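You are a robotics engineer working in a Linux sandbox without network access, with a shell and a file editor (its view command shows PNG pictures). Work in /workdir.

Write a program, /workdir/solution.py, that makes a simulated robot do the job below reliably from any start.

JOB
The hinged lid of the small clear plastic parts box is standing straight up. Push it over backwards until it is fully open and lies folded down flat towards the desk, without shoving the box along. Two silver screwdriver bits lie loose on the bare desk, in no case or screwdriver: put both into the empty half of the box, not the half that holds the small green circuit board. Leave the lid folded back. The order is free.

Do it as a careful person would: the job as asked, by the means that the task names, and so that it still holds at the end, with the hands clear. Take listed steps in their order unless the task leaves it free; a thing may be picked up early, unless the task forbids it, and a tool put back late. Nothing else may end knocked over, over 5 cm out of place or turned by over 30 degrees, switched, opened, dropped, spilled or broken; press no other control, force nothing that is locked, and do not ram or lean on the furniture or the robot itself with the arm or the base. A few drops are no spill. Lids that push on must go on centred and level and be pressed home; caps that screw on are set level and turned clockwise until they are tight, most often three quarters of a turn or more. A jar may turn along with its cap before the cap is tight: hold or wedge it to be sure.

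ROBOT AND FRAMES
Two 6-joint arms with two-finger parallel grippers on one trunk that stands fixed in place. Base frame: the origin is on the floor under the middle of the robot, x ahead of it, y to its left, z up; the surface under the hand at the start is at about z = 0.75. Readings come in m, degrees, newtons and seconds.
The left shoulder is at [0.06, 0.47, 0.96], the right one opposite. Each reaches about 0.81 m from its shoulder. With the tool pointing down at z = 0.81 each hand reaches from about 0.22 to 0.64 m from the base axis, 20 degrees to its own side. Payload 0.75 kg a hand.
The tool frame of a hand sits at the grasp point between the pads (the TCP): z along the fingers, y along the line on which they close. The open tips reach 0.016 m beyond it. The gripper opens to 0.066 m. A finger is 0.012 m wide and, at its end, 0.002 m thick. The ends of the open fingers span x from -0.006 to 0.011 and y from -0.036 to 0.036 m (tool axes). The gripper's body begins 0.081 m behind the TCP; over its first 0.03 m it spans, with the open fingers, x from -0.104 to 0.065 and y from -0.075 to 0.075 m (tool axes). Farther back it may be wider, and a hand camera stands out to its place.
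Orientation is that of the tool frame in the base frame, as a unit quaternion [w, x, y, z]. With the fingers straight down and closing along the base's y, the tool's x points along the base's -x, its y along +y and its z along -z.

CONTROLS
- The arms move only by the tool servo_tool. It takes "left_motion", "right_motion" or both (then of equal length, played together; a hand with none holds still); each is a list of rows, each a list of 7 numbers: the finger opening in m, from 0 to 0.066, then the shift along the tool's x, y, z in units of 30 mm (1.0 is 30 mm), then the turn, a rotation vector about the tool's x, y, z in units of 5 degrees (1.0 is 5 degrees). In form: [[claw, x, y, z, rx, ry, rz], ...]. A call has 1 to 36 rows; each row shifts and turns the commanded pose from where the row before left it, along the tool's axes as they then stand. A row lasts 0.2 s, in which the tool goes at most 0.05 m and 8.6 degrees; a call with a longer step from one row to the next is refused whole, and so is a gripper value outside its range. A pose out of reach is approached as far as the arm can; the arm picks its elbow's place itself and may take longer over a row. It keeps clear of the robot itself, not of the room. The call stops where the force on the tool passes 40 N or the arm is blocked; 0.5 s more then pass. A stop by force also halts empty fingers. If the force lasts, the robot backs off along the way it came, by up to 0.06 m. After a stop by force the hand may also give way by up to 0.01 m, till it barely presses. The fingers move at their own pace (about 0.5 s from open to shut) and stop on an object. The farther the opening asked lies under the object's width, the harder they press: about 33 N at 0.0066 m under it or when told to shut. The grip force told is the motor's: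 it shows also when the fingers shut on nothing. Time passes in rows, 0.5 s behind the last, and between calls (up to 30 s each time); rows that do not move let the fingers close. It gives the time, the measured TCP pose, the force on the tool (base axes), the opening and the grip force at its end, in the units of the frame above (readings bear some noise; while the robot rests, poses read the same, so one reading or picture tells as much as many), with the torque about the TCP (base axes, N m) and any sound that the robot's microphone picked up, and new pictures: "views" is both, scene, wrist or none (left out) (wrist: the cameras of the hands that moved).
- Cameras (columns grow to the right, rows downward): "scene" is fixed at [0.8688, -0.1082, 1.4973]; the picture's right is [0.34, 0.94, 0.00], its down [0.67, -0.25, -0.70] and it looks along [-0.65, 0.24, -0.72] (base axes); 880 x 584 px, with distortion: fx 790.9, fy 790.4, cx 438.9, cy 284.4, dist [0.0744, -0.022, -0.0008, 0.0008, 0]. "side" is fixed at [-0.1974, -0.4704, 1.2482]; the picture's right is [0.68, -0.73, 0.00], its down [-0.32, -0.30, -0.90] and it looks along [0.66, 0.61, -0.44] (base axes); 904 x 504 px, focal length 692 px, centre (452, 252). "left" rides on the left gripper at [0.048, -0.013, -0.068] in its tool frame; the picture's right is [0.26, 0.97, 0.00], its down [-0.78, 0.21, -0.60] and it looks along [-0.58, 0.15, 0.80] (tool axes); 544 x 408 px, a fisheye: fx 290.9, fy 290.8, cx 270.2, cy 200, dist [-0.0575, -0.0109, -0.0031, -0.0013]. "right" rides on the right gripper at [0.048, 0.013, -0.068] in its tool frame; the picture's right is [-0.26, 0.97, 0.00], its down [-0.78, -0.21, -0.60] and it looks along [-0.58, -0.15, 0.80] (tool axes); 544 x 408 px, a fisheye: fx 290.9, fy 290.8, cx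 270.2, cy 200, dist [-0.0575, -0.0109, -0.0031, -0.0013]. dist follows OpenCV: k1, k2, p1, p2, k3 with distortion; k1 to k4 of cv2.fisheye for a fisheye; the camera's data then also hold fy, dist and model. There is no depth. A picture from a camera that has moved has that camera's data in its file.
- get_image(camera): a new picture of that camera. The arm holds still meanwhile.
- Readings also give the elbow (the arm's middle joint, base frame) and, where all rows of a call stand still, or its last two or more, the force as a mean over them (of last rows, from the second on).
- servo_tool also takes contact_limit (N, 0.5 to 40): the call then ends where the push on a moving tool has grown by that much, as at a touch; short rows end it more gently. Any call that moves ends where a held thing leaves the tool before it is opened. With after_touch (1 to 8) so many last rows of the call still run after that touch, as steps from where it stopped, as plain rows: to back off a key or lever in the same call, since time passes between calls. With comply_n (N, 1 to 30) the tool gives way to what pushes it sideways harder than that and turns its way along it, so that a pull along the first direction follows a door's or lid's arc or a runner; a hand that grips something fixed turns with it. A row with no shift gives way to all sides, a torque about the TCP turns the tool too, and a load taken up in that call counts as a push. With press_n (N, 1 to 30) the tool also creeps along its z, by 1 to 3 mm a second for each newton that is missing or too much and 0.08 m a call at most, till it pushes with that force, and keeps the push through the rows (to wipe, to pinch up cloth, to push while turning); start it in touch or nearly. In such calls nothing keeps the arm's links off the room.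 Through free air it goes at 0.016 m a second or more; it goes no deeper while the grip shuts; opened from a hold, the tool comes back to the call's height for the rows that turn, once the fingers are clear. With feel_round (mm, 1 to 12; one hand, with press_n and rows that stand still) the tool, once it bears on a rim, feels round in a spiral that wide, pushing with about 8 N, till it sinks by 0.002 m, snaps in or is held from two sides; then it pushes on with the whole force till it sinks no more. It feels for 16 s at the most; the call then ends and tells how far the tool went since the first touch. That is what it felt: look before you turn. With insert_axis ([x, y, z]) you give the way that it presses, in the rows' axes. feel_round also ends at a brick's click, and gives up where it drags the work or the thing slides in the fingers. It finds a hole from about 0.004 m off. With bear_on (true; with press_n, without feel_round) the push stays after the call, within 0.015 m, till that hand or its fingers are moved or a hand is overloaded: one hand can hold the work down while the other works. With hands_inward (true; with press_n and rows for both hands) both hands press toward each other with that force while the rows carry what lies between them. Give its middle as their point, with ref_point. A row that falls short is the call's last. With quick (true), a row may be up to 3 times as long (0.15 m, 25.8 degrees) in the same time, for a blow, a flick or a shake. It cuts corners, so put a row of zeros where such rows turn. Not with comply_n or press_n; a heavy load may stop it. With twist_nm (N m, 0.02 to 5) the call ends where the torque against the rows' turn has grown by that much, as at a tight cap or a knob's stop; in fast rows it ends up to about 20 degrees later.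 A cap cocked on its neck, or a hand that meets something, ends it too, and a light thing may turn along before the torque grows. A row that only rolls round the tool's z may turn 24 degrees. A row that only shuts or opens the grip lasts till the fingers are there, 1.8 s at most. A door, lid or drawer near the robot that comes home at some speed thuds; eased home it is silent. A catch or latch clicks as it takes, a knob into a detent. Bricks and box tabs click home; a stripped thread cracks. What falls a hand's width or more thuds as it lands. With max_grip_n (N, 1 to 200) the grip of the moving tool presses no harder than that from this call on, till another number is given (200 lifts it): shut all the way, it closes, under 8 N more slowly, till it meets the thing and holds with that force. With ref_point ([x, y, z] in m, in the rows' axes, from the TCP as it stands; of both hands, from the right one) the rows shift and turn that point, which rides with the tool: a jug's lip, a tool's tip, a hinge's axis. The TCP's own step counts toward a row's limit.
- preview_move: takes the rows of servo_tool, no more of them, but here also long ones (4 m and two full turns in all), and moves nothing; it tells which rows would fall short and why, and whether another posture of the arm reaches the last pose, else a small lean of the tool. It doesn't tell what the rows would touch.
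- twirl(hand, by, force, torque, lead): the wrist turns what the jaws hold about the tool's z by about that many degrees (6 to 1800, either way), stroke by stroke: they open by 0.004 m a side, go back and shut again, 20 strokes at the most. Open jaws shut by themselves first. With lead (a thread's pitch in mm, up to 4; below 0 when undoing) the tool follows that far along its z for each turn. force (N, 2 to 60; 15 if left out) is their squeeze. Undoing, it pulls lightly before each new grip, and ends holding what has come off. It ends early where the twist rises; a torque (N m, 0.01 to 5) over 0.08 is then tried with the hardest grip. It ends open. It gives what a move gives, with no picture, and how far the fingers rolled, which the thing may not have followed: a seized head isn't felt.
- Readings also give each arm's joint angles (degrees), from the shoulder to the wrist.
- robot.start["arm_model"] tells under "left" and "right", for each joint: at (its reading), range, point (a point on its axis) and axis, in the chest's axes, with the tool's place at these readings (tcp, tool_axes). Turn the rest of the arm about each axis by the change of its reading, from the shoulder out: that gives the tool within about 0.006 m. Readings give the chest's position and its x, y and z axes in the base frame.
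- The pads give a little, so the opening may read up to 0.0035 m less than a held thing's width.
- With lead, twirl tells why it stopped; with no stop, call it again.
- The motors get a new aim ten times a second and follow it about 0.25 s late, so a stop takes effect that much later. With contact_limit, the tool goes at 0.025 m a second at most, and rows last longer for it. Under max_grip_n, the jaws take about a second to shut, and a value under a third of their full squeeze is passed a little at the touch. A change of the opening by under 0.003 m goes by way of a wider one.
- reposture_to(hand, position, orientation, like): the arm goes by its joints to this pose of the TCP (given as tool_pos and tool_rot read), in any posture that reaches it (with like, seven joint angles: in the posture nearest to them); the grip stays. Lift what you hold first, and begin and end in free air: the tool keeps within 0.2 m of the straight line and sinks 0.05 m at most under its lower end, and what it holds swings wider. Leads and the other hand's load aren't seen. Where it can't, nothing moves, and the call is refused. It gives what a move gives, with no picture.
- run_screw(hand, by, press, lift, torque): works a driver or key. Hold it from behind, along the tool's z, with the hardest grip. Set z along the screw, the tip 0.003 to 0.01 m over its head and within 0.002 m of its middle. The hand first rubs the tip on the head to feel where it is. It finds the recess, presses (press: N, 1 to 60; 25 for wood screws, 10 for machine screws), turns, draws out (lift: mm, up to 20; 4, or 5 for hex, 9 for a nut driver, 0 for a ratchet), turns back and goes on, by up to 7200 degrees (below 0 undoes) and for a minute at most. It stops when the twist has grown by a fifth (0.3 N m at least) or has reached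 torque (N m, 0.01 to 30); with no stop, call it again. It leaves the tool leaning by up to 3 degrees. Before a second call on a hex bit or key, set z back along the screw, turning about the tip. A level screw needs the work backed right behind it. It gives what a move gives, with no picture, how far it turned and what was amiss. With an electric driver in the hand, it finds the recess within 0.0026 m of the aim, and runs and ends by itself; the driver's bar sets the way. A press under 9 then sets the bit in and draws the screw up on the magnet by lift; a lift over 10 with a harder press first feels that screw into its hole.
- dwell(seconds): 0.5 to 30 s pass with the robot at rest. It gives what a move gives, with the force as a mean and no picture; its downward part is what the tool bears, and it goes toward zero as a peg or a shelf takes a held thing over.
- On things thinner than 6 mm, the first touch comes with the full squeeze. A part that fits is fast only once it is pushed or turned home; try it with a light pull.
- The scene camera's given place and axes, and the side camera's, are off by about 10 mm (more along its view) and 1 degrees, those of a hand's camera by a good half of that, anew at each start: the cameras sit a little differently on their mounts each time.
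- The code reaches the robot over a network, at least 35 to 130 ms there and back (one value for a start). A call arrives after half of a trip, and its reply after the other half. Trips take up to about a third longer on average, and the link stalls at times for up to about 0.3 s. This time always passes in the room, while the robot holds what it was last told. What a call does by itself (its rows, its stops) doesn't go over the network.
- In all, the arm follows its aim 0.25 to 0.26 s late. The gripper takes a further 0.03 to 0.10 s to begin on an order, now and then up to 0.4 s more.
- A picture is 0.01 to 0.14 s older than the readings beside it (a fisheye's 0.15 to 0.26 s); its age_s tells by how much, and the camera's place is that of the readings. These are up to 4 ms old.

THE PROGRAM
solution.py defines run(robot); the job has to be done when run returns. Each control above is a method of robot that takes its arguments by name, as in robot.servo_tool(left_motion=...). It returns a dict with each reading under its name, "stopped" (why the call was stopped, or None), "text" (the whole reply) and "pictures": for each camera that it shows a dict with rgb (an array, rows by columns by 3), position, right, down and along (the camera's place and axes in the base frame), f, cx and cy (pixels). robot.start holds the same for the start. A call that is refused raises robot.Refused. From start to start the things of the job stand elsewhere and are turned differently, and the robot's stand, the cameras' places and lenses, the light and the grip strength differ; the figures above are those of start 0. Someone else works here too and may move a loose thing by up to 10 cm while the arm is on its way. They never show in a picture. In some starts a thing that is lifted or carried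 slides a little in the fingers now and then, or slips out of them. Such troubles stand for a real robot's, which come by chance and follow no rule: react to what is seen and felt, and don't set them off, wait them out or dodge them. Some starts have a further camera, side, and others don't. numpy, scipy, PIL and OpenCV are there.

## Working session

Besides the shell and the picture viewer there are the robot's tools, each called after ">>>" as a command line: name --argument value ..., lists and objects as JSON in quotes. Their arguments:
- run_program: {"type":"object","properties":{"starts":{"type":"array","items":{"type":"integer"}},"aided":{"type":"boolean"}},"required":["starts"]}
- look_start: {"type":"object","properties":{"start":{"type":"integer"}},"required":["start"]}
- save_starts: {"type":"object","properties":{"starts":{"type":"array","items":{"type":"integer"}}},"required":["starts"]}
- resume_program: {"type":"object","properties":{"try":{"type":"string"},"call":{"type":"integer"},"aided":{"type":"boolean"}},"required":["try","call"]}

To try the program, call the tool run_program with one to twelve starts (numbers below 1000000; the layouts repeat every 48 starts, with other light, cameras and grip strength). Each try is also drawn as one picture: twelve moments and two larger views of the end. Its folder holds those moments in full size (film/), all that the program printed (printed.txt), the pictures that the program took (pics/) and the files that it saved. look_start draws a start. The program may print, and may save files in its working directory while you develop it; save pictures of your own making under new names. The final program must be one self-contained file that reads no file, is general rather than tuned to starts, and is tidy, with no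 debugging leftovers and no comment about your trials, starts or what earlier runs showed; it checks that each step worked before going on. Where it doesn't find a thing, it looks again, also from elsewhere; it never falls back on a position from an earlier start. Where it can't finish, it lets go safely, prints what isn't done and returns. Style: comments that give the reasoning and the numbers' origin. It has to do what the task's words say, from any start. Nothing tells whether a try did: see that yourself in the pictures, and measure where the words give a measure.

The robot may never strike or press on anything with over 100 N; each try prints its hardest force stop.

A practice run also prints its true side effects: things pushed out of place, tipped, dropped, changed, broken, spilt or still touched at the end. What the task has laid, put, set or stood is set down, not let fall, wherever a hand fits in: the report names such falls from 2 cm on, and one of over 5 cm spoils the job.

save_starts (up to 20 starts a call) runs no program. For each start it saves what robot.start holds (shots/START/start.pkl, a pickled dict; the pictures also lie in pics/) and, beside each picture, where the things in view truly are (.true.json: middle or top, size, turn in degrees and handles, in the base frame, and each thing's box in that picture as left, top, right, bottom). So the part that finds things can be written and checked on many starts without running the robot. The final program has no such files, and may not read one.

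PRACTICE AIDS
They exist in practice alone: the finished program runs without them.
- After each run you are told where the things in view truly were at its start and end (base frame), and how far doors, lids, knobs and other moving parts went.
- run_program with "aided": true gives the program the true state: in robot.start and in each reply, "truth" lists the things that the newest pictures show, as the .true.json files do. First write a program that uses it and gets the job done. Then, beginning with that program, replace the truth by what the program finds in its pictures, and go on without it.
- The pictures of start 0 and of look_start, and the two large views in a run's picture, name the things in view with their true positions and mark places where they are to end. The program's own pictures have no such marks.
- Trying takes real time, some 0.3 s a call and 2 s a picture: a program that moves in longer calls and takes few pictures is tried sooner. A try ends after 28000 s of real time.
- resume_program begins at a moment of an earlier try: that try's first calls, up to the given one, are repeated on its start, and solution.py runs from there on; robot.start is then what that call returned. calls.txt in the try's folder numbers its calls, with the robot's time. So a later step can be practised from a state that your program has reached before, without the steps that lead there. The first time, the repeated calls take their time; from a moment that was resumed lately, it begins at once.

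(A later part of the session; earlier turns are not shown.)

>>> run_program --starts '[278,305,332,310,1843,10114]' --aided true

```text
start 278: the program ran to its end; ended at 270 s after 189 calls; force stops 1, the hardest at 40 N; side effects: none; picture: runs/033_start278/film.png
truly, at the start (base frame, m): clear parts box lid middle [0.407, -0.112, 0.811], turned to 94.8 degrees (shut 0.0, open 170.0); 1.8 mm flat bit middle [0.349, -0.227, 0.752], turned -60.0 degrees; clear parts box top [0.431, -0.157, 0.752], turned -7.0 degrees; 1.8 mm cross bit middle [0.556, 0.204, 0.752], turned 174.0 degrees; rear right second propeller blade middle [0.313, 0.164, 0.8], turned to -0.0 degrees (shut 0.0, open 360.0); rear right first propeller blade middle [0.339, 0.198, 0.8], turned to 0.0 degrees (shut 0.0, open 360.0); front right second propeller blade middle [0.446, 0.182, 0.821], turned to -0.0 degrees (shut 0.0, open 360.0); rear right motor middle [0.312, 0.197, 0.794], turned to 0.0 degrees (shut 0.0, open 360.0); front right motor middle [0.438, 0.212, 0.815], turned to 0.0 degrees (shut 0.0, open 360.0); rear right drone arm middle [0.323, 0.219, 0.785], turned to 0.0 degrees (shut 0.0, open 100.0); front right first propeller blade middle [0.463, 0.22, 0.821], turned to -0.0 degrees (shut 0.0, open 360.0); front right drone arm middle [0.432, 0.226, 0.801], turned to 0.0 degrees (shut 0.0, open 100.0); pry tool middle [0.411, 0.112, 0.771], turned -90.0 degrees; battery door middle [0.341, 0.157, 0.76], turned to -0.0 degrees (shut 75.0, open 0.0); drone top cover middle [0.411, 0.163, 0.766], turned 97.0 degrees; tool roll pocket flap middle [0.377, 0.041, 0.758], turned to -0.0 degrees (shut 150.0, open 0.0)
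truly, at the end (base frame, m): clear parts box lid middle [0.409, -0.078, 0.78], turned to 170.0 degrees (shut 0.0, open 170.0); 1.8 mm flat bit middle [0.425, -0.158, 0.754], turned -6.0 degrees; clear parts box top [0.43, -0.157, 0.752], turned -6.0 degrees; 1.8 mm cross bit middle [0.435, -0.176, 0.754], turned -4.0 degrees; front left second propeller blade middle [0.409, 0.359, 0.821], turned to 0.0 degrees (shut 0.0, open 360.0); front left first propeller blade middle [0.41, 0.369, 0.819], turned to 0.0 degrees (shut 0.0, open 360.0); rear left first propeller blade middle [0.303, 0.352, 0.799], turned to 0.0 degrees (shut 0.0, open 360.0); chipped propeller blade middle [0.283, 0.348, 0.8], turned to -0.0 degrees (shut 0.0, open 360.0); front left motor middle [0.421, 0.388, 0.814], turned to -0.0 degrees (shut 0.0, open 360.0); rear left motor middle [0.292, 0.377, 0.793], turned to 0.0 degrees (shut 0.0, open 360.0); soldering station middle [0.385, -0.35, 0.796], turned 90.0 degrees; rear left drone arm middle [0.307, 0.359, 0.784], turned to 0.0 degrees (shut 0.0, open 100.0); front left drone arm middle [0.417, 0.374, 0.8], turned to 0.0 degrees (shut 0.0, open 100.0); camera drone middle [0.387, 0.294, 0.789], turned -87.0 degrees; 4.8 mm nut driver bit middle [0.302, 0.325, 0.767], turned -89.0 degrees; 5 mm nut driver bit middle [0.301, 0.316, 0.767], turned -89.0 degrees
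truly, parts that move: clear parts box lid turns from 0 (shut) to 170 (open) degrees: 94.8 at the start, 94.8 to 170 on the way, 170 at the end; rear right second propeller blade turns from 0 (shut) to 360 (open) degrees: -0 at the start, -0 to -0 on the way, -0 at the end; rear right first propeller blade turns from 0 (shut) to 360 (open) degrees: 0 at the start, 0 to 0 on the way, 0 at the end; front right second propeller blade turns from 0 (shut) to 360 (open) degrees: -0 at the start, -0 to -0 on the way, -0 at the end; rear right motor turns from 0 (shut) to 360 (open) degrees: 0 at the start, 0 to 0 on the way, 0 at the end; front right motor turns from 0 (shut) to 360 (open) degrees: 0 at the start, 0 to 0 on the way, 0 at the end; rear right drone arm turns from 0 (shut) to 100 (open) degrees: 0 at the start, 0 to 0 on the way, 0 at the end; front right first propeller blade turns from 0 (shut) to 360 (open) degrees: -0 at the start, -0 to -0 on the way, -0 at the end
Setback: the left arm stopped: INJECTED slip.
Setback: the right arm stopped: stopped in row 1 (right hand): the force on the tool passed its limit at 40 N (the readings are from after the stop); the commanded pose is now the measured one.
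Done: the lid lies flat and both bits are in the box.

start 305: the program ran to its end; ended at 234 s after 134 calls; force stops 0; side effects: none; picture: runs/033_start305/film.png
truly, at the start (base frame, m): clear parts box lid middle [0.341, -0.008, 0.811], turned to 95.1 degrees (shut 0.0, open 170.0); 1.8 mm flat bit middle [0.399, -0.127, 0.752], turned -60.0 degrees; clear parts box top [0.374, 0.031, 0.752], turned 104.0 degrees; 1.8 mm cross bit middle [0.606, 0.304, 0.752], turned 174.0 degrees; spare motor board middle [0.388, -0.028, 0.755], turned -166.0 degrees; soldering station middle [0.435, -0.25, 0.796], turned 90.0 degrees; clear parts box middle [0.382, 0.002, 0.761], turned 104.0 degrees; temperature dial middle [0.503, -0.23, 0.775], turned to -0.0 degrees (shut -60.0, open 60.0); soldering station power button middle [0.495, -0.281, 0.783], slid to -0.0 (shut 0.0, open 0.002); soldering iron stand middle [0.621, -0.172, 0.777], turned -90.0 degrees; soldering iron middle [0.628, -0.173, 0.787], turned -90.0 degrees; tool roll pocket flap middle [0.427, 0.141, 0.758], turned to -0.0 degrees (shut 150.0, open 0.0); soldering iron lead middle [0.648, -0.139, 0.755]; solder spool middle [0.67, -0.055, 0.762], turned -90.0 degrees; rear right second propeller blade middle [0.363, 0.264, 0.8], turned to -0.0 degrees (shut 0.0, open 360.0); brass wool pot middle [0.612, -0.29, 0.767], turned -90.0 degrees
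truly, at the end (base frame, m): clear parts box lid middle [0.308, -0.017, 0.78], turned to 170.0 degrees (shut 0.0, open 170.0); 1.8 mm flat bit middle [0.36, 0.036, 0.757], turned -75.0 degrees; clear parts box top [0.374, 0.031, 0.752], turned 105.0 degrees; 1.8 mm cross bit middle [0.356, 0.041, 0.754], turned -173.0 degrees; rear right motor middle [0.362, 0.297, 0.794], turned to 0.0 degrees (shut 0.0, open 360.0); rear right first propeller blade middle [0.389, 0.298, 0.8], turned to 0.0 degrees (shut 0.0, open 360.0); chipped propeller blade middle [0.333, 0.448, 0.8], turned to -0.0 degrees (shut 0.0, open 360.0); rear left first propeller blade middle [0.353, 0.452, 0.799], turned to 0.0 degrees (shut 0.0, open 360.0); rear right drone arm middle [0.373, 0.319, 0.785], turned to 0.0 degrees (shut 0.0, open 100.0); rear right second propeller blade middle [0.363, 0.264, 0.8], turned to -0.0 degrees (shut 0.0, open 360.0); soldering station plug middle [0.472, -0.46, 0.835], turned 180.0 degrees; 4 mm nut driver bit middle [0.348, 0.372, 0.767], turned -89.0 degrees; 3.2 mm nut driver bit middle [0.348, 0.363, 0.767], turned -89.0 degrees; 4.5 mm nut driver bit middle [0.35, 0.39, 0.767], turned -89.0 degrees; 3.5 mm nut driver bit middle [0.35, 0.381, 0.767], turned -89.0 degrees; 5.5 mm nut driver bit middle [0.351, 0.398, 0.767], turned -89.0 degrees
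truly, parts that move: clear parts box lid turns from 0 (shut) to 170 (open) degrees: 95.1 at the start, 95.1 to 170 on the way, 170 at the end; temperature dial turns from -60 (shut) to 60 (open) degrees: -0 at the start, -0 to -0 on the way, -0 at the end; soldering station power button slides from 0 (shut) to 2 (open) mm: -0 at the start, -0 to -0 on the way, -0 at the end; tool roll pocket flap turns from 150 (shut) to 0 (open) degrees: -0 at the start, -0 to -0 on the way, -0 at the end; rear right second propeller blade turns from 0 (shut) to 360 (open) degrees: -0 at the start, -0 to -0 on the way, -0 at the end; rear right motor turns from 0 (shut) to 360 (open) degrees: 0 at the start, 0 to 0 on the way, 0 at the end; rear right first propeller blade turns from 0 (shut) to 360 (open) degrees: 0 at the start, 0 to 0 on the way, 0 at the end; rear right drone arm turns from 0 (shut) to 100 (open) degrees: 0 at the start, 0 to 0 on the way, 0 at the end
Setback: the left arm stopped: INJECTED slip.
Done: the lid lies flat and both bits are in the box.

start 332: the program ran to its end; ended at 376 s after 272 calls; force stops 0; side effects: none; picture: runs/033_start332/film.png
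truly, at the start (base frame, m): clear parts box lid middle [0.429, -0.078, 0.811], turned to 94.8 degrees (shut 0.0, open 170.0); 1.8 mm flat bit middle [0.349, -0.177, 0.752], turned -60.0 degrees; clear parts box top [0.388, -0.048, 0.752], turned -162.0 degrees; 1.8 mm cross bit middle [0.556, 0.254, 0.752], turned 174.0 degrees; front right second propeller blade middle [0.446, 0.232, 0.821], turned to -0.0 degrees (shut 0.0, open 360.0); front right motor middle [0.438, 0.262, 0.815], turned to 0.0 degrees (shut 0.0, open 360.0); rear right second propeller blade middle [0.313, 0.214, 0.8], turned to -0.0 degrees (shut 0.0, open 360.0); pry tool middle [0.411, 0.162, 0.771], turned -90.0 degrees; rear right first propeller blade middle [0.339, 0.248, 0.8], turned to 0.0 degrees (shut 0.0, open 360.0); front right first propeller blade middle [0.463, 0.27, 0.821], turned to -0.0 degrees (shut 0.0, open 360.0); screw of the rear right second propeller blade middle [0.316, 0.24, 0.801], turned -90.0 degrees; front right drone arm middle [0.432, 0.276, 0.801], turned to 0.0 degrees (shut 0.0, open 100.0); drone top cover middle [0.411, 0.213, 0.766], turned 97.0 degrees; rear right motor middle [0.312, 0.247, 0.794], turned to 0.0 degrees (shut 0.0, open 360.0); tool roll pocket flap middle [0.377, 0.091, 0.758], turned to -0.0 degrees (shut 150.0, open 0.0); battery door middle [0.341, 0.207, 0.76], turned to -0.0 degrees (shut 75.0, open 0.0)
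truly, at the end (base frame, m): clear parts box lid middle [0.438, -0.112, 0.78], turned to 170.0 degrees (shut 0.0, open 170.0); 1.8 mm flat bit middle [0.401, -0.064, 0.754], turned -162.0 degrees; clear parts box top [0.387, -0.048, 0.752], turned -163.0 degrees; 1.8 mm cross bit middle [0.465, -0.026, 0.757], turned -151.0 degrees; front left second propeller blade middle [0.409, 0.409, 0.821], turned to 0.0 degrees (shut 0.0, open 360.0); front left first propeller blade middle [0.41, 0.419, 0.819], turned to 0.0 degrees (shut 0.0, open 360.0); rear left first propeller blade middle [0.303, 0.402, 0.799], turned to 0.0 degrees (shut 0.0, open 360.0); chipped propeller blade middle [0.283, 0.398, 0.8], turned to -0.0 degrees (shut 0.0, open 360.0); screw of the front left second propeller blade middle [0.425, 0.433, 0.822], turned -90.0 degrees; screw of the front left first propeller blade middle [0.422, 0.443, 0.82], turned -90.0 degrees; front left motor middle [0.421, 0.438, 0.814], turned to -0.0 degrees (shut 0.0, open 360.0); camera drone middle [0.387, 0.344, 0.789], turned -87.0 degrees; soldering station middle [0.385, -0.3, 0.796], turned 90.0 degrees; rear left motor middle [0.292, 0.427, 0.793], turned to 0.0 degrees (shut 0.0, open 360.0); rear left drone arm middle [0.307, 0.409, 0.784], turned to 0.0 degrees (shut 0.0, open 100.0); front left drone arm middle [0.417, 0.424, 0.8], turned to 0.0 degrees (shut 0.0, open 100.0)
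truly, parts that move: clear parts box lid turns from 0 (shut) to 170 (open) degrees: 94.8 at the start, 94.8 to 170 on the way, 170 at the end; front right second propeller blade turns from 0 (shut) to 360 (open) degrees: -0 at the start, -0 to -0 on the way, -0 at the end; front right motor turns from 0 (shut) to 360 (open) degrees: 0 at the start, 0 to 0 on the way, 0 at the end; rear right second propeller blade turns from 0 (shut) to 360 (open) degrees: -0 at the start, -0 to -0 on the way, -0 at the end; rear right first propeller blade turns from 0 (shut) to 360 (open) degrees: 0 at the start, 0 to 0 on the way, 0 at the end; front right first propeller blade turns from 0 (shut) to 360 (open) degrees: -0 at the start, -0 to -0 on the way, -0 at the end; front right drone arm turns from 0 (shut) to 100 (open) degrees: 0 at the start, 0 to 0 on the way, 0 at the end; rear right motor turns from 0 (shut) to 360 (open) degrees: 0 at the start, 0 to 0 on the way, 0 at the end
Setback: the left arm stopped: INJECTED slip.
Not done: of the two bits, 1 went into the box and 1 show there.

start 310: the program ran to its end; ended at 207 s after 145 calls; force stops 0; side effects: none; picture: runs/033_start310/film.png
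truly, at the start (base frame, m): clear parts box lid middle [0.426, -0.034, 0.811], turned to 94.8 degrees (shut 0.0, open 170.0); 1.8 mm flat bit middle [0.349, -0.127, 0.752], turned -60.0 degrees; clear parts box top [0.379, -0.054, 0.752], turned -103.0 degrees; 1.8 mm cross bit middle [0.556, 0.304, 0.752], turned 174.0 degrees; front right second propeller blade middle [0.446, 0.282, 0.821], turned to -0.0 degrees (shut 0.0, open 360.0); rear right second propeller blade middle [0.313, 0.264, 0.8], turned to -0.0 degrees (shut 0.0, open 360.0); pry tool middle [0.411, 0.212, 0.771], turned -90.0 degrees; rear right first propeller blade middle [0.339, 0.298, 0.8], turned to 0.0 degrees (shut 0.0, open 360.0); front right motor middle [0.438, 0.312, 0.815], turned to 0.0 degrees (shut 0.0, open 360.0); tool roll pocket flap middle [0.377, 0.141, 0.758], turned to -0.0 degrees (shut 150.0, open 0.0); front right first propeller blade middle [0.463, 0.32, 0.821], turned to -0.0 degrees (shut 0.0, open 360.0); rear right motor middle [0.312, 0.297, 0.794], turned to 0.0 degrees (shut 0.0, open 360.0); drone top cover middle [0.411, 0.263, 0.766], turned 97.0 degrees; battery door middle [0.341, 0.257, 0.76], turned to -0.0 degrees (shut 75.0, open 0.0); small bit case middle [0.458, 0.17, 0.757], turned -61.0 degrees; front right drone arm middle [0.432, 0.326, 0.801], turned to 0.0 degrees (shut 0.0, open 100.0)
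truly, at the end (base frame, m): clear parts box lid middle [0.46, -0.044, 0.78], turned to 170.0 degrees (shut 0.0, open 170.0); 1.8 mm flat bit middle [0.387, -0.052, 0.754], turned -101.0 degrees; clear parts box top [0.38, -0.057, 0.752], turned -102.0 degrees; 1.8 mm cross bit middle [0.384, -0.062, 0.754], turned -99.0 degrees; rear right first propeller blade middle [0.339, 0.298, 0.8], turned to 0.0 degrees (shut 0.0, open 360.0); soldering station plug middle [0.422, -0.46, 0.835], turned 180.0 degrees; rear right motor middle [0.312, 0.297, 0.794], turned to 0.0 degrees (shut 0.0, open 360.0); rear right drone arm middle [0.323, 0.319, 0.785], turned to 0.0 degrees (shut 0.0, open 100.0); front right motor middle [0.438, 0.312, 0.815], turned to 0.0 degrees (shut 0.0, open 360.0); rear right second propeller blade middle [0.313, 0.264, 0.8], turned to -0.0 degrees (shut 0.0, open 360.0); camera drone middle [0.387, 0.394, 0.789], turned -87.0 degrees; front left second propeller blade middle [0.409, 0.459, 0.821], turned to 0.0 degrees (shut 0.0, open 360.0); rear left first propeller blade middle [0.303, 0.452, 0.799], turned to 0.0 degrees (shut 0.0, open 360.0); chipped propeller blade middle [0.283, 0.448, 0.8], turned to -0.0 degrees (shut 0.0, open 360.0); front right drone arm middle [0.432, 0.326, 0.801], turned to 0.0 degrees (shut 0.0, open 100.0); front right second propeller blade middle [0.446, 0.282, 0.821], turned to -0.0 degrees (shut 0.0, open 360.0)
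truly, parts that move: clear parts box lid turns from 0 (shut) to 170 (open) degrees: 94.8 at the start, 94.8 to 170 on the way, 170 at the end; front right second propeller blade turns from 0 (shut) to 360 (open) degrees: -0 at the start, -0 to -0 on the way, -0 at the end; rear right second propeller blade turns from 0 (shut) to 360 (open) degrees: -0 at the start, -0 to -0 on the way, -0 at the end; rear right first propeller blade turns from 0 (shut) to 360 (open) degrees: 0 at the start, 0 to 0 on the way, 0 at the end; front right motor turns from 0 (shut) to 360 (open) degrees: 0 at the start, 0 to 0 on the way, 0 at the end; tool roll pocket flap turns from 150 (shut) to 0 (open) degrees: -0 at the start, -0 to -0 on the way, -0 at the end; front right first propeller blade turns from 0 (shut) to 360 (open) degrees: -0 at the start, -0 to -0 on the way, -0 at the end; rear right motor turns from 0 (shut) to 360 (open) degrees: 0 at the start, 0 to 0 on the way, 0 at the end
Done: the lid lies flat and both bits are in the box.

start 1843: the program ran to its end; ended at 208 s after 143 calls; force stops 0; side effects: none; picture: runs/033_start1843/film.png
truly, at the start (base frame, m): clear parts box lid middle [0.336, -0.013, 0.811], turned to 94.8 degrees (shut 0.0, open 170.0); 1.8 mm flat bit middle [0.299, -0.177, 0.752], turned -60.0 degrees; clear parts box top [0.358, -0.059, 0.752], turned -10.0 degrees; 1.8 mm cross bit middle [0.506, 0.254, 0.752], turned 174.0 degrees; front right second propeller blade middle [0.396, 0.232, 0.821], turned to -0.0 degrees (shut 0.0, open 360.0); front right motor middle [0.388, 0.262, 0.815], turned to 0.0 degrees (shut 0.0, open 360.0); front right first propeller blade middle [0.413, 0.27, 0.821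], turned to -0.0 degrees (shut 0.0, open 360.0); front right drone arm middle [0.382, 0.276, 0.801], turned to 0.0 degrees (shut 0.0, open 100.0); rear right first propeller blade middle [0.289, 0.248, 0.8], turned to 0.0 degrees (shut 0.0, open 360.0); rear right second propeller blade middle [0.263, 0.214, 0.8], turned to -0.0 degrees (shut 0.0, open 360.0); screw of the rear right first propeller blade middle [0.262, 0.248, 0.801], turned -90.0 degrees; rear right motor middle [0.262, 0.247, 0.794], turned to 0.0 degrees (shut 0.0, open 360.0); pry tool middle [0.361, 0.162, 0.771], turned -90.0 degrees; rear right drone arm middle [0.273, 0.269, 0.785], turned to 0.0 degrees (shut 0.0, open 100.0); drone top cover middle [0.361, 0.213, 0.766], turned 97.0 degrees; drone power button middle [0.324, 0.32, 0.786], slid to -0.0 (shut 0.0, open 0.001)
truly, at the end (base frame, m): clear parts box lid middle [0.342, 0.021, 0.78], turned to 170.0 degrees (shut 0.0, open 170.0); 1.8 mm flat bit middle [0.352, -0.06, 0.754], turned -9.0 degrees; clear parts box top [0.357, -0.059, 0.752], turned -10.0 degrees; 1.8 mm cross bit middle [0.376, -0.058, 0.754], turned 170.0 degrees; front left second propeller blade middle [0.359, 0.409, 0.821], turned to 0.0 degrees (shut 0.0, open 360.0); front left first propeller blade middle [0.36, 0.419, 0.819], turned to 0.0 degrees (shut 0.0, open 360.0); front left motor middle [0.371, 0.438, 0.814], turned to -0.0 degrees (shut 0.0, open 360.0); front left drone arm middle [0.367, 0.424, 0.8], turned to 0.0 degrees (shut 0.0, open 100.0); soldering station middle [0.335, -0.3, 0.796], turned 90.0 degrees; camera drone middle [0.337, 0.344, 0.789], turned -87.0 degrees; front right first propeller blade middle [0.413, 0.27, 0.821],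 turned to -0.0 degrees (shut 0.0, open 360.0); front right motor middle [0.388, 0.262, 0.815], turned to 0.0 degrees (shut 0.0, open 360.0); rear left first propeller blade middle [0.253, 0.402, 0.799], turned to 0.0 degrees (shut 0.0, open 360.0); drone camera middle [0.401, 0.354, 0.791], turned to 0.0 degrees (shut 0.0, open -85.0); front right drone arm middle [0.382, 0.276, 0.801], turned to 0.0 degrees (shut 0.0, open 100.0); soldering station plug middle [0.372, -0.51, 0.835], turned 180.0 degrees
truly, parts that move: clear parts box lid turns from 0 (shut) to 170 (open) degrees: 94.8 at the start, 94.8 to 170 on the way, 170 at the end; front right second propeller blade turns from 0 (shut) to 360 (open) degrees: -0 at the start, -0 to -0 on the way, -0 at the end; front right motor turns from 0 (shut) to 360 (open) degrees: 0 at the start, 0 to 0 on the way, 0 at the end; front right first propeller blade turns from 0 (shut) to 360 (open) degrees: -0 at the start, -0 to -0 on the way, -0 at the end; front right drone arm turns from 0 (shut) to 100 (open) degrees: 0 at the start, 0 to 0 on the way, 0 at the end; rear right first propeller blade turns from 0 (shut) to 360 (open) degrees: 0 at the start, 0 to 0 on the way, 0 at the end; rear right second propeller blade turns from 0 (shut) to 360 (open) degrees: -0 at the start, -0 to -0 on the way, -0 at the end; rear right motor turns from 0 (shut) to 360 (open) degrees: 0 at the start, 0 to 0 on the way, 0 at the end
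Done: the lid lies flat and both bits are in the box.

start 10114: the program ran to its end; ended at 205 s after 135 calls; force stops 0; side effects: none; picture: runs/033_start10114/film.png
truly, at the start (base frame, m): clear parts box lid middle [0.437, 0.002, 0.811], turned to 94.8 degrees (shut 0.0, open 170.0); 1.8 mm flat bit middle [0.399, -0.177, 0.752], turned -60.0 degrees; clear parts box top [0.475, -0.032, 0.752], turned 13.0 degrees; 1.8 mm cross bit middle [0.606, 0.254, 0.752], turned 174.0 degrees; rear right second propeller blade middle [0.363, 0.214, 0.8], turned to -0.0 degrees (shut 0.0, open 360.0); rear right first propeller blade middle [0.389, 0.248, 0.8], turned to 0.0 degrees (shut 0.0, open 360.0); rear right motor middle [0.362, 0.247, 0.794], turned to 0.0 degrees (shut 0.0, open 360.0); rear right drone arm middle [0.373, 0.269, 0.785], turned to 0.0 degrees (shut 0.0, open 100.0); front right second propeller blade middle [0.496, 0.232, 0.821], turned to -0.0 degrees (shut 0.0, open 360.0); front right motor middle [0.488, 0.262, 0.815], turned to 0.0 degrees (shut 0.0, open 360.0); battery door middle [0.391, 0.207, 0.76], turned to -0.0 degrees (shut 75.0, open 0.0); front right drone arm middle [0.482, 0.276, 0.801], turned to 0.0 degrees (shut 0.0, open 100.0); front right first propeller blade middle [0.513, 0.27, 0.821], turned to -0.0 degrees (shut 0.0, open 360.0); pry tool middle [0.461, 0.162, 0.771], turned -90.0 degrees; drone top cover middle [0.461, 0.213, 0.766], turned 97.0 degrees; 3.2 mm nut driver bit middle [0.348, 0.313, 0.767], turned -89.0 degrees
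truly, at the end (base frame, m): clear parts box lid middle [0.429, 0.036, 0.78], turned to 170.0 degrees (shut 0.0, open 170.0); 1.8 mm flat bit middle [0.472, -0.034, 0.754], turned 13.0 degrees; clear parts box top [0.475, -0.032, 0.752], turned 13.0 degrees; 1.8 mm cross bit middle [0.491, -0.035, 0.754], turned -172.0 degrees; chipped propeller blade middle [0.333, 0.398, 0.8], turned to -0.0 degrees (shut 0.0, open 360.0); rear left first propeller blade middle [0.353, 0.402, 0.799], turned to 0.0 degrees (shut 0.0, open 360.0); rear left motor middle [0.342, 0.427, 0.793], turned to 0.0 degrees (shut 0.0, open 360.0); rear left drone arm middle [0.357, 0.409, 0.784], turned to 0.0 degrees (shut 0.0, open 100.0); front left second propeller blade middle [0.459, 0.409, 0.821], turned to 0.0 degrees (shut 0.0, open 360.0); 6 mm nut driver bit middle [0.35, 0.357, 0.767], turned -89.0 degrees; 5.5 mm nut driver bit middle [0.351, 0.348, 0.767], turned -89.0 degrees; 5 mm nut driver bit middle [0.351, 0.366, 0.767], turned -89.0 degrees; 4.8 mm nut driver bit middle [0.352, 0.375, 0.767], turned -89.0 degrees; 4.5 mm nut driver bit middle [0.35, 0.34, 0.767], turned -89.0 degrees; front left first propeller blade middle [0.46, 0.419, 0.819], turned to 0.0 degrees (shut 0.0, open 360.0); 3.5 mm nut driver bit middle [0.35, 0.331, 0.767], turned -89.0 degrees
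truly, parts that move: clear parts box lid turns from 0 (shut) to 170 (open) degrees: 94.8 at the start, 94.8 to 170 on the way, 170 at the end; rear right second propeller blade turns from 0 (shut) to 360 (open) degrees: -0 at the start, -0 to -0 on the way, -0 at the end; rear right first propeller blade turns from 0 (shut) to 360 (open) degrees: 0 at the start, 0 to 0 on the way, 0 at the end; rear right motor turns from 0 (shut) to 360 (open) degrees: 0 at the start, 0 to 0 on the way, 0 at the end; rear right drone arm turns from 0 (shut) to 100 (open) degrees: 0 at the start, 0 to 0 on the way, 0 at the end; front right second propeller blade turns from 0 (shut) to 360 (open) degrees: -0 at the start, -0 to -0 on the way, -0 at the end; front right motor turns from 0 (shut) to 360 (open) degrees: 0 at the start, 0 to 0 on the way, 0 at the end; battery door turns from 75 (shut) to 0 (open) degrees: -0 at the start, -0 to -0 on the way, -0 at the end
Done: the lid lies flat and both bits are in the box.
```

```bash
cd /workdir && ls runs | tail -8 && cat src/faults.json && grep -vE "^\s*$" runs/033_start278/dev.txt | tail -70 | cut -c1-260
```

```text
032_start501493
032_start926699
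033_start10114
033_start1843
033_start278
033_start305
033_start310
033_start332
{"278": [{"kind": "slip", "n": 2, "in": "set_down", "share": 0.6}], "305": [{"kind": "slip", "n": 1, "in": "set_down", "share": 0.3}], "332": [{"kind": "slip", "n": 1, "in": "carry", "share": 0.85}]} 212.3   > pick  right Bit([0.5393 -0.0473] ax64 q0.18)
 212.3    < plan_grasp Pose([0.5393 -0.0473 0.7500] yaw79 lean[ 8. 19.] c8.2)
 214.8    . r [0.5404 -0.0470 0.8801] w0.0298 g0 [7.2, 5.7, 5.5]  
 216.6    . r [0.5377 -0.0485 0.8234] w0.0298 g0 [-23.6, -17.5, -0.2]  
 216.6    pic 43 lid 170.0 [0.405, -0.116, 0.773] -7.0 f [0.426, -0.159, 0.754] c [0.538, -0.048, 0.752]
 216.6    > bits_near   [0.5393 -0.0473 0.7520] 0.025
 216.6    < bits_near [Bit([0.5402 -0.0438] ax65 q0.17)]
 216.6    < trace_bit [Bit([0.5394 -0.0456] ax65 q0.89), 1.200]
 218.1    . r [0.5413 -0.0455 0.7975] w0.0298 g0 [-22.0, -18.3, 3.7]  
 218.1    pic 44 lid 170.0 [0.405, -0.116, 0.773] -7.0 f [0.426, -0.159, 0.754] c [0.538, -0.048, 0.752]
 218.1    < trace_bit [Bit([0.5415 -0.0430] ax65 q0.89), 1.204]
 219.6    . r [0.5381 -0.0424 0.7710] w0.0298 g0 [7.2, 4.7, 4.2]  
 219.6    pic 45 lid 170.0 [0.405, -0.116, 0.773] -7.0 f [0.426, -0.159, 0.754] c [0.538, -0.048, 0.752]
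 219.6    < trace_bit [Bit([0.5418 -0.0429] ax65 q0.89), 1.178]
 219.6    > straddle  right Bit([0.5418 -0.0429] ax65 q0.89) Pose([0.5393 -0.0473 0.7500] yaw79 lean[ 8. 19.] c8.2) 0.004
 221.8     . r [0.5447 -0.0366 0.7585] w0.0225 g0 [-18.8, -15.6, 5.3]  
 221.8     > lower right 0.742
 222.8      . r [0.5448 -0.0365 0.7585] w0.0227 g0 [-17.0, -13.8, 6.5]  
 223.8      . r [0.5460 -0.0359 0.7586] w0.0232 g1 [-24.2, -21.2, 9.1]  
 223.8     pic 46 lid 170.0 [0.405, -0.116, 0.773] -7.0 f [0.426, -0.159, 0.754] c [0.538, -0.048, 0.752]
 223.8     < trace_bit [Bit([0.5399 -0.0456] ax65 q0.86), 1.275]
 225.3     . r [0.5433 -0.0385 0.7626] w0.0227 g0 [27.0, 20.9, -7.2]  
 227.4     . r [0.5411 -0.0396 0.7607] w0.0227 g0 [-12.1, -8.5, 5.1]  
 227.4     > lower right 0.742
 228.4      . r [0.5414 -0.0395 0.7588] w0.0227 g0 [-10.1, -7.2, 5.4]  
 229.4      . r [0.5428 -0.0389 0.7587] w0.0227 g0 [1.8, 1.2, 4.7]  
 230.3      . r [0.5428 -0.0390 0.7582] w0.0227 g0 [-4.0, -3.8, 6.5]  
 231.3      . r [0.5430 -0.0391 0.7582] w0.0235 g1 [-25.0, -20.1, 10.2]  
 231.3     pic 47 lid 170.0 [0.405, -0.116, 0.773] -7.0 f [0.426, -0.159, 0.754] c [0.538, -0.048, 0.752]
 231.3     < trace_bit [Bit([0.5402 -0.0457] ax65 q0.85), 1.462]
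 232.6    . r [0.5420 -0.0385 0.7572] w0.0093 g2 [-10.2, -7.6, 9.5]  
 232.6    > lower right 0.755
 233.5     . r [0.5424 -0.0383 0.7572] w0.0094 g2 [-7.8, -5.0, 11.3]  
 234.5     . r [0.5428 -0.0384 0.7573] w0.0094 g2 [-17.2, -14.9, 13.3]  
 236.2    . r [0.5438 -0.0375 0.7571] w0.0037 g4 [-14.8, -11.1, 10.3]  
 237.7    . r [0.5411 -0.0384 0.7906] w0.0037 g4 [24.4, 19.6, -7.4]  
 237.7  > deliver  right
 237.7   < plan_place Pose([0.4361 -0.1595 0.7560] yaw80 lean[ 4. -1.] c1.8)
 237.7   > put_in_box  right Pose([0.4361 -0.1595 0.7560] yaw80 lean[ 4. -1.] c1.8)
 237.7    > carry  right Pose([0.4262 -0.1466 0.7920] yaw80 lean[ 4. -1.] c1.8)
 237.7     way low True 8
 240.9     . r [0.5414 -0.0392 0.8829] w0.0037 g3 [15.6, 13.0, -3.7]  
 244.3     . r [0.4281 -0.1465 0.8867] w0.0037 g4 [14.7, 13.3, -2.8]  
 246.5     . r [0.4266 -0.1462 0.7927] w0.0037 g3 [3.8, 2.5, 5.1]  
 246.5    > box_from_close  right
 246.5     pic 48 lid 170.0 [0.405, -0.116, 0.773] -7.0 f [0.426, -0.159, 0.754] c [0.429, -0.158, 0.797]
 246.5    < box_from_close Box([0.4047 -0.1114] -11)
 246.5    < plan_place Pose([0.4339 -0.1617 0.7560] yaw79 lean[ 4. -1.] c1.8)
 246.5    > set_down  right Pose([0.4339 -0.1617 0.7560] yaw79 lean[ 4. -1.] c1.8)
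 250.4     . r [0.4315 -0.1644 0.7595] w0.0037 g4 [-7.3, -3.7, 4.6]  
 250.4     > lower right 0.747
 251.4      . r [0.4322 -0.1640 0.7581] w0.0037 g3 [-3.5, -2.5, 5.2]  
 252.4      . r [0.4324 -0.1640 0.7561] w0.0037 g4 [-3.4, -2.4, 5.3]  
 253.3      . r [0.4321 -0.1643 0.7544] w0.0037 g4 [-7.6, -6.4, 5.9]  
 254.3      . r [0.4329 -0.1640 0.7531] w0.0037 g4 [-6.8, -5.8, 7.4]  
 255.3      . r [0.4329 -0.1638 0.7515] w0.0037 g4 [-9.5, -8.1, 8.6]  
 256.2     . r [0.4334 -0.1633 0.7516] w0.0037 g3 [-7.3, -6.6, -0.6]  
 257.2     . r [0.4347 -0.1635 0.7527] w0.0077 g0 [0.6, -0.8, -1.3]  
 258.1     . r [0.4352 -0.1628 0.7524] w0.0103 g0 [1.8, 1.3, -1.5]  
 258.1    > look_inside  right 2
 260.7     . r [0.4222 -0.1413 0.8345] w0.0103 g0 [-1.9, -1.7, -8.8]  
 260.7     pic 49 lid 170.0 [0.405, -0.116, 0.773] -6.0 f [0.425, -0.158, 0.754] c [0.435, -0.176, 0.754]
 260.7    <inside [0.026, 0.039]
 260.7  > inspect  right
 262.8   . r [0.4218 -0.1398 0.8841] w0.0103 g0 [-2.0, -2.3, -9.1]  
 264.0   . r [0.4016 -0.1423 0.8868] w0.0658 g0 [15.7, 13.6, -2.4]  
 264.0   pic 50 lid 170.0 [0.405, -0.116, 0.773] -6.0 f [0.425, -0.158, 0.754] c [0.435, -0.176, 0.754]
 265.7   . r [0.3999 -0.1418 0.9518] w0.0658 g0 [-1.6, -2.7, -10.1]  
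 265.7   pic 51 lid 170.0 [0.405, -0.116, 0.773] -6.0 f [0.425, -0.158, 0.754] c [0.435, -0.176, 0.754]
 265.7  <inspect Box([0.4005 -0.1121] -9) lid 170.0 tilt [-4.6  2.4]
```

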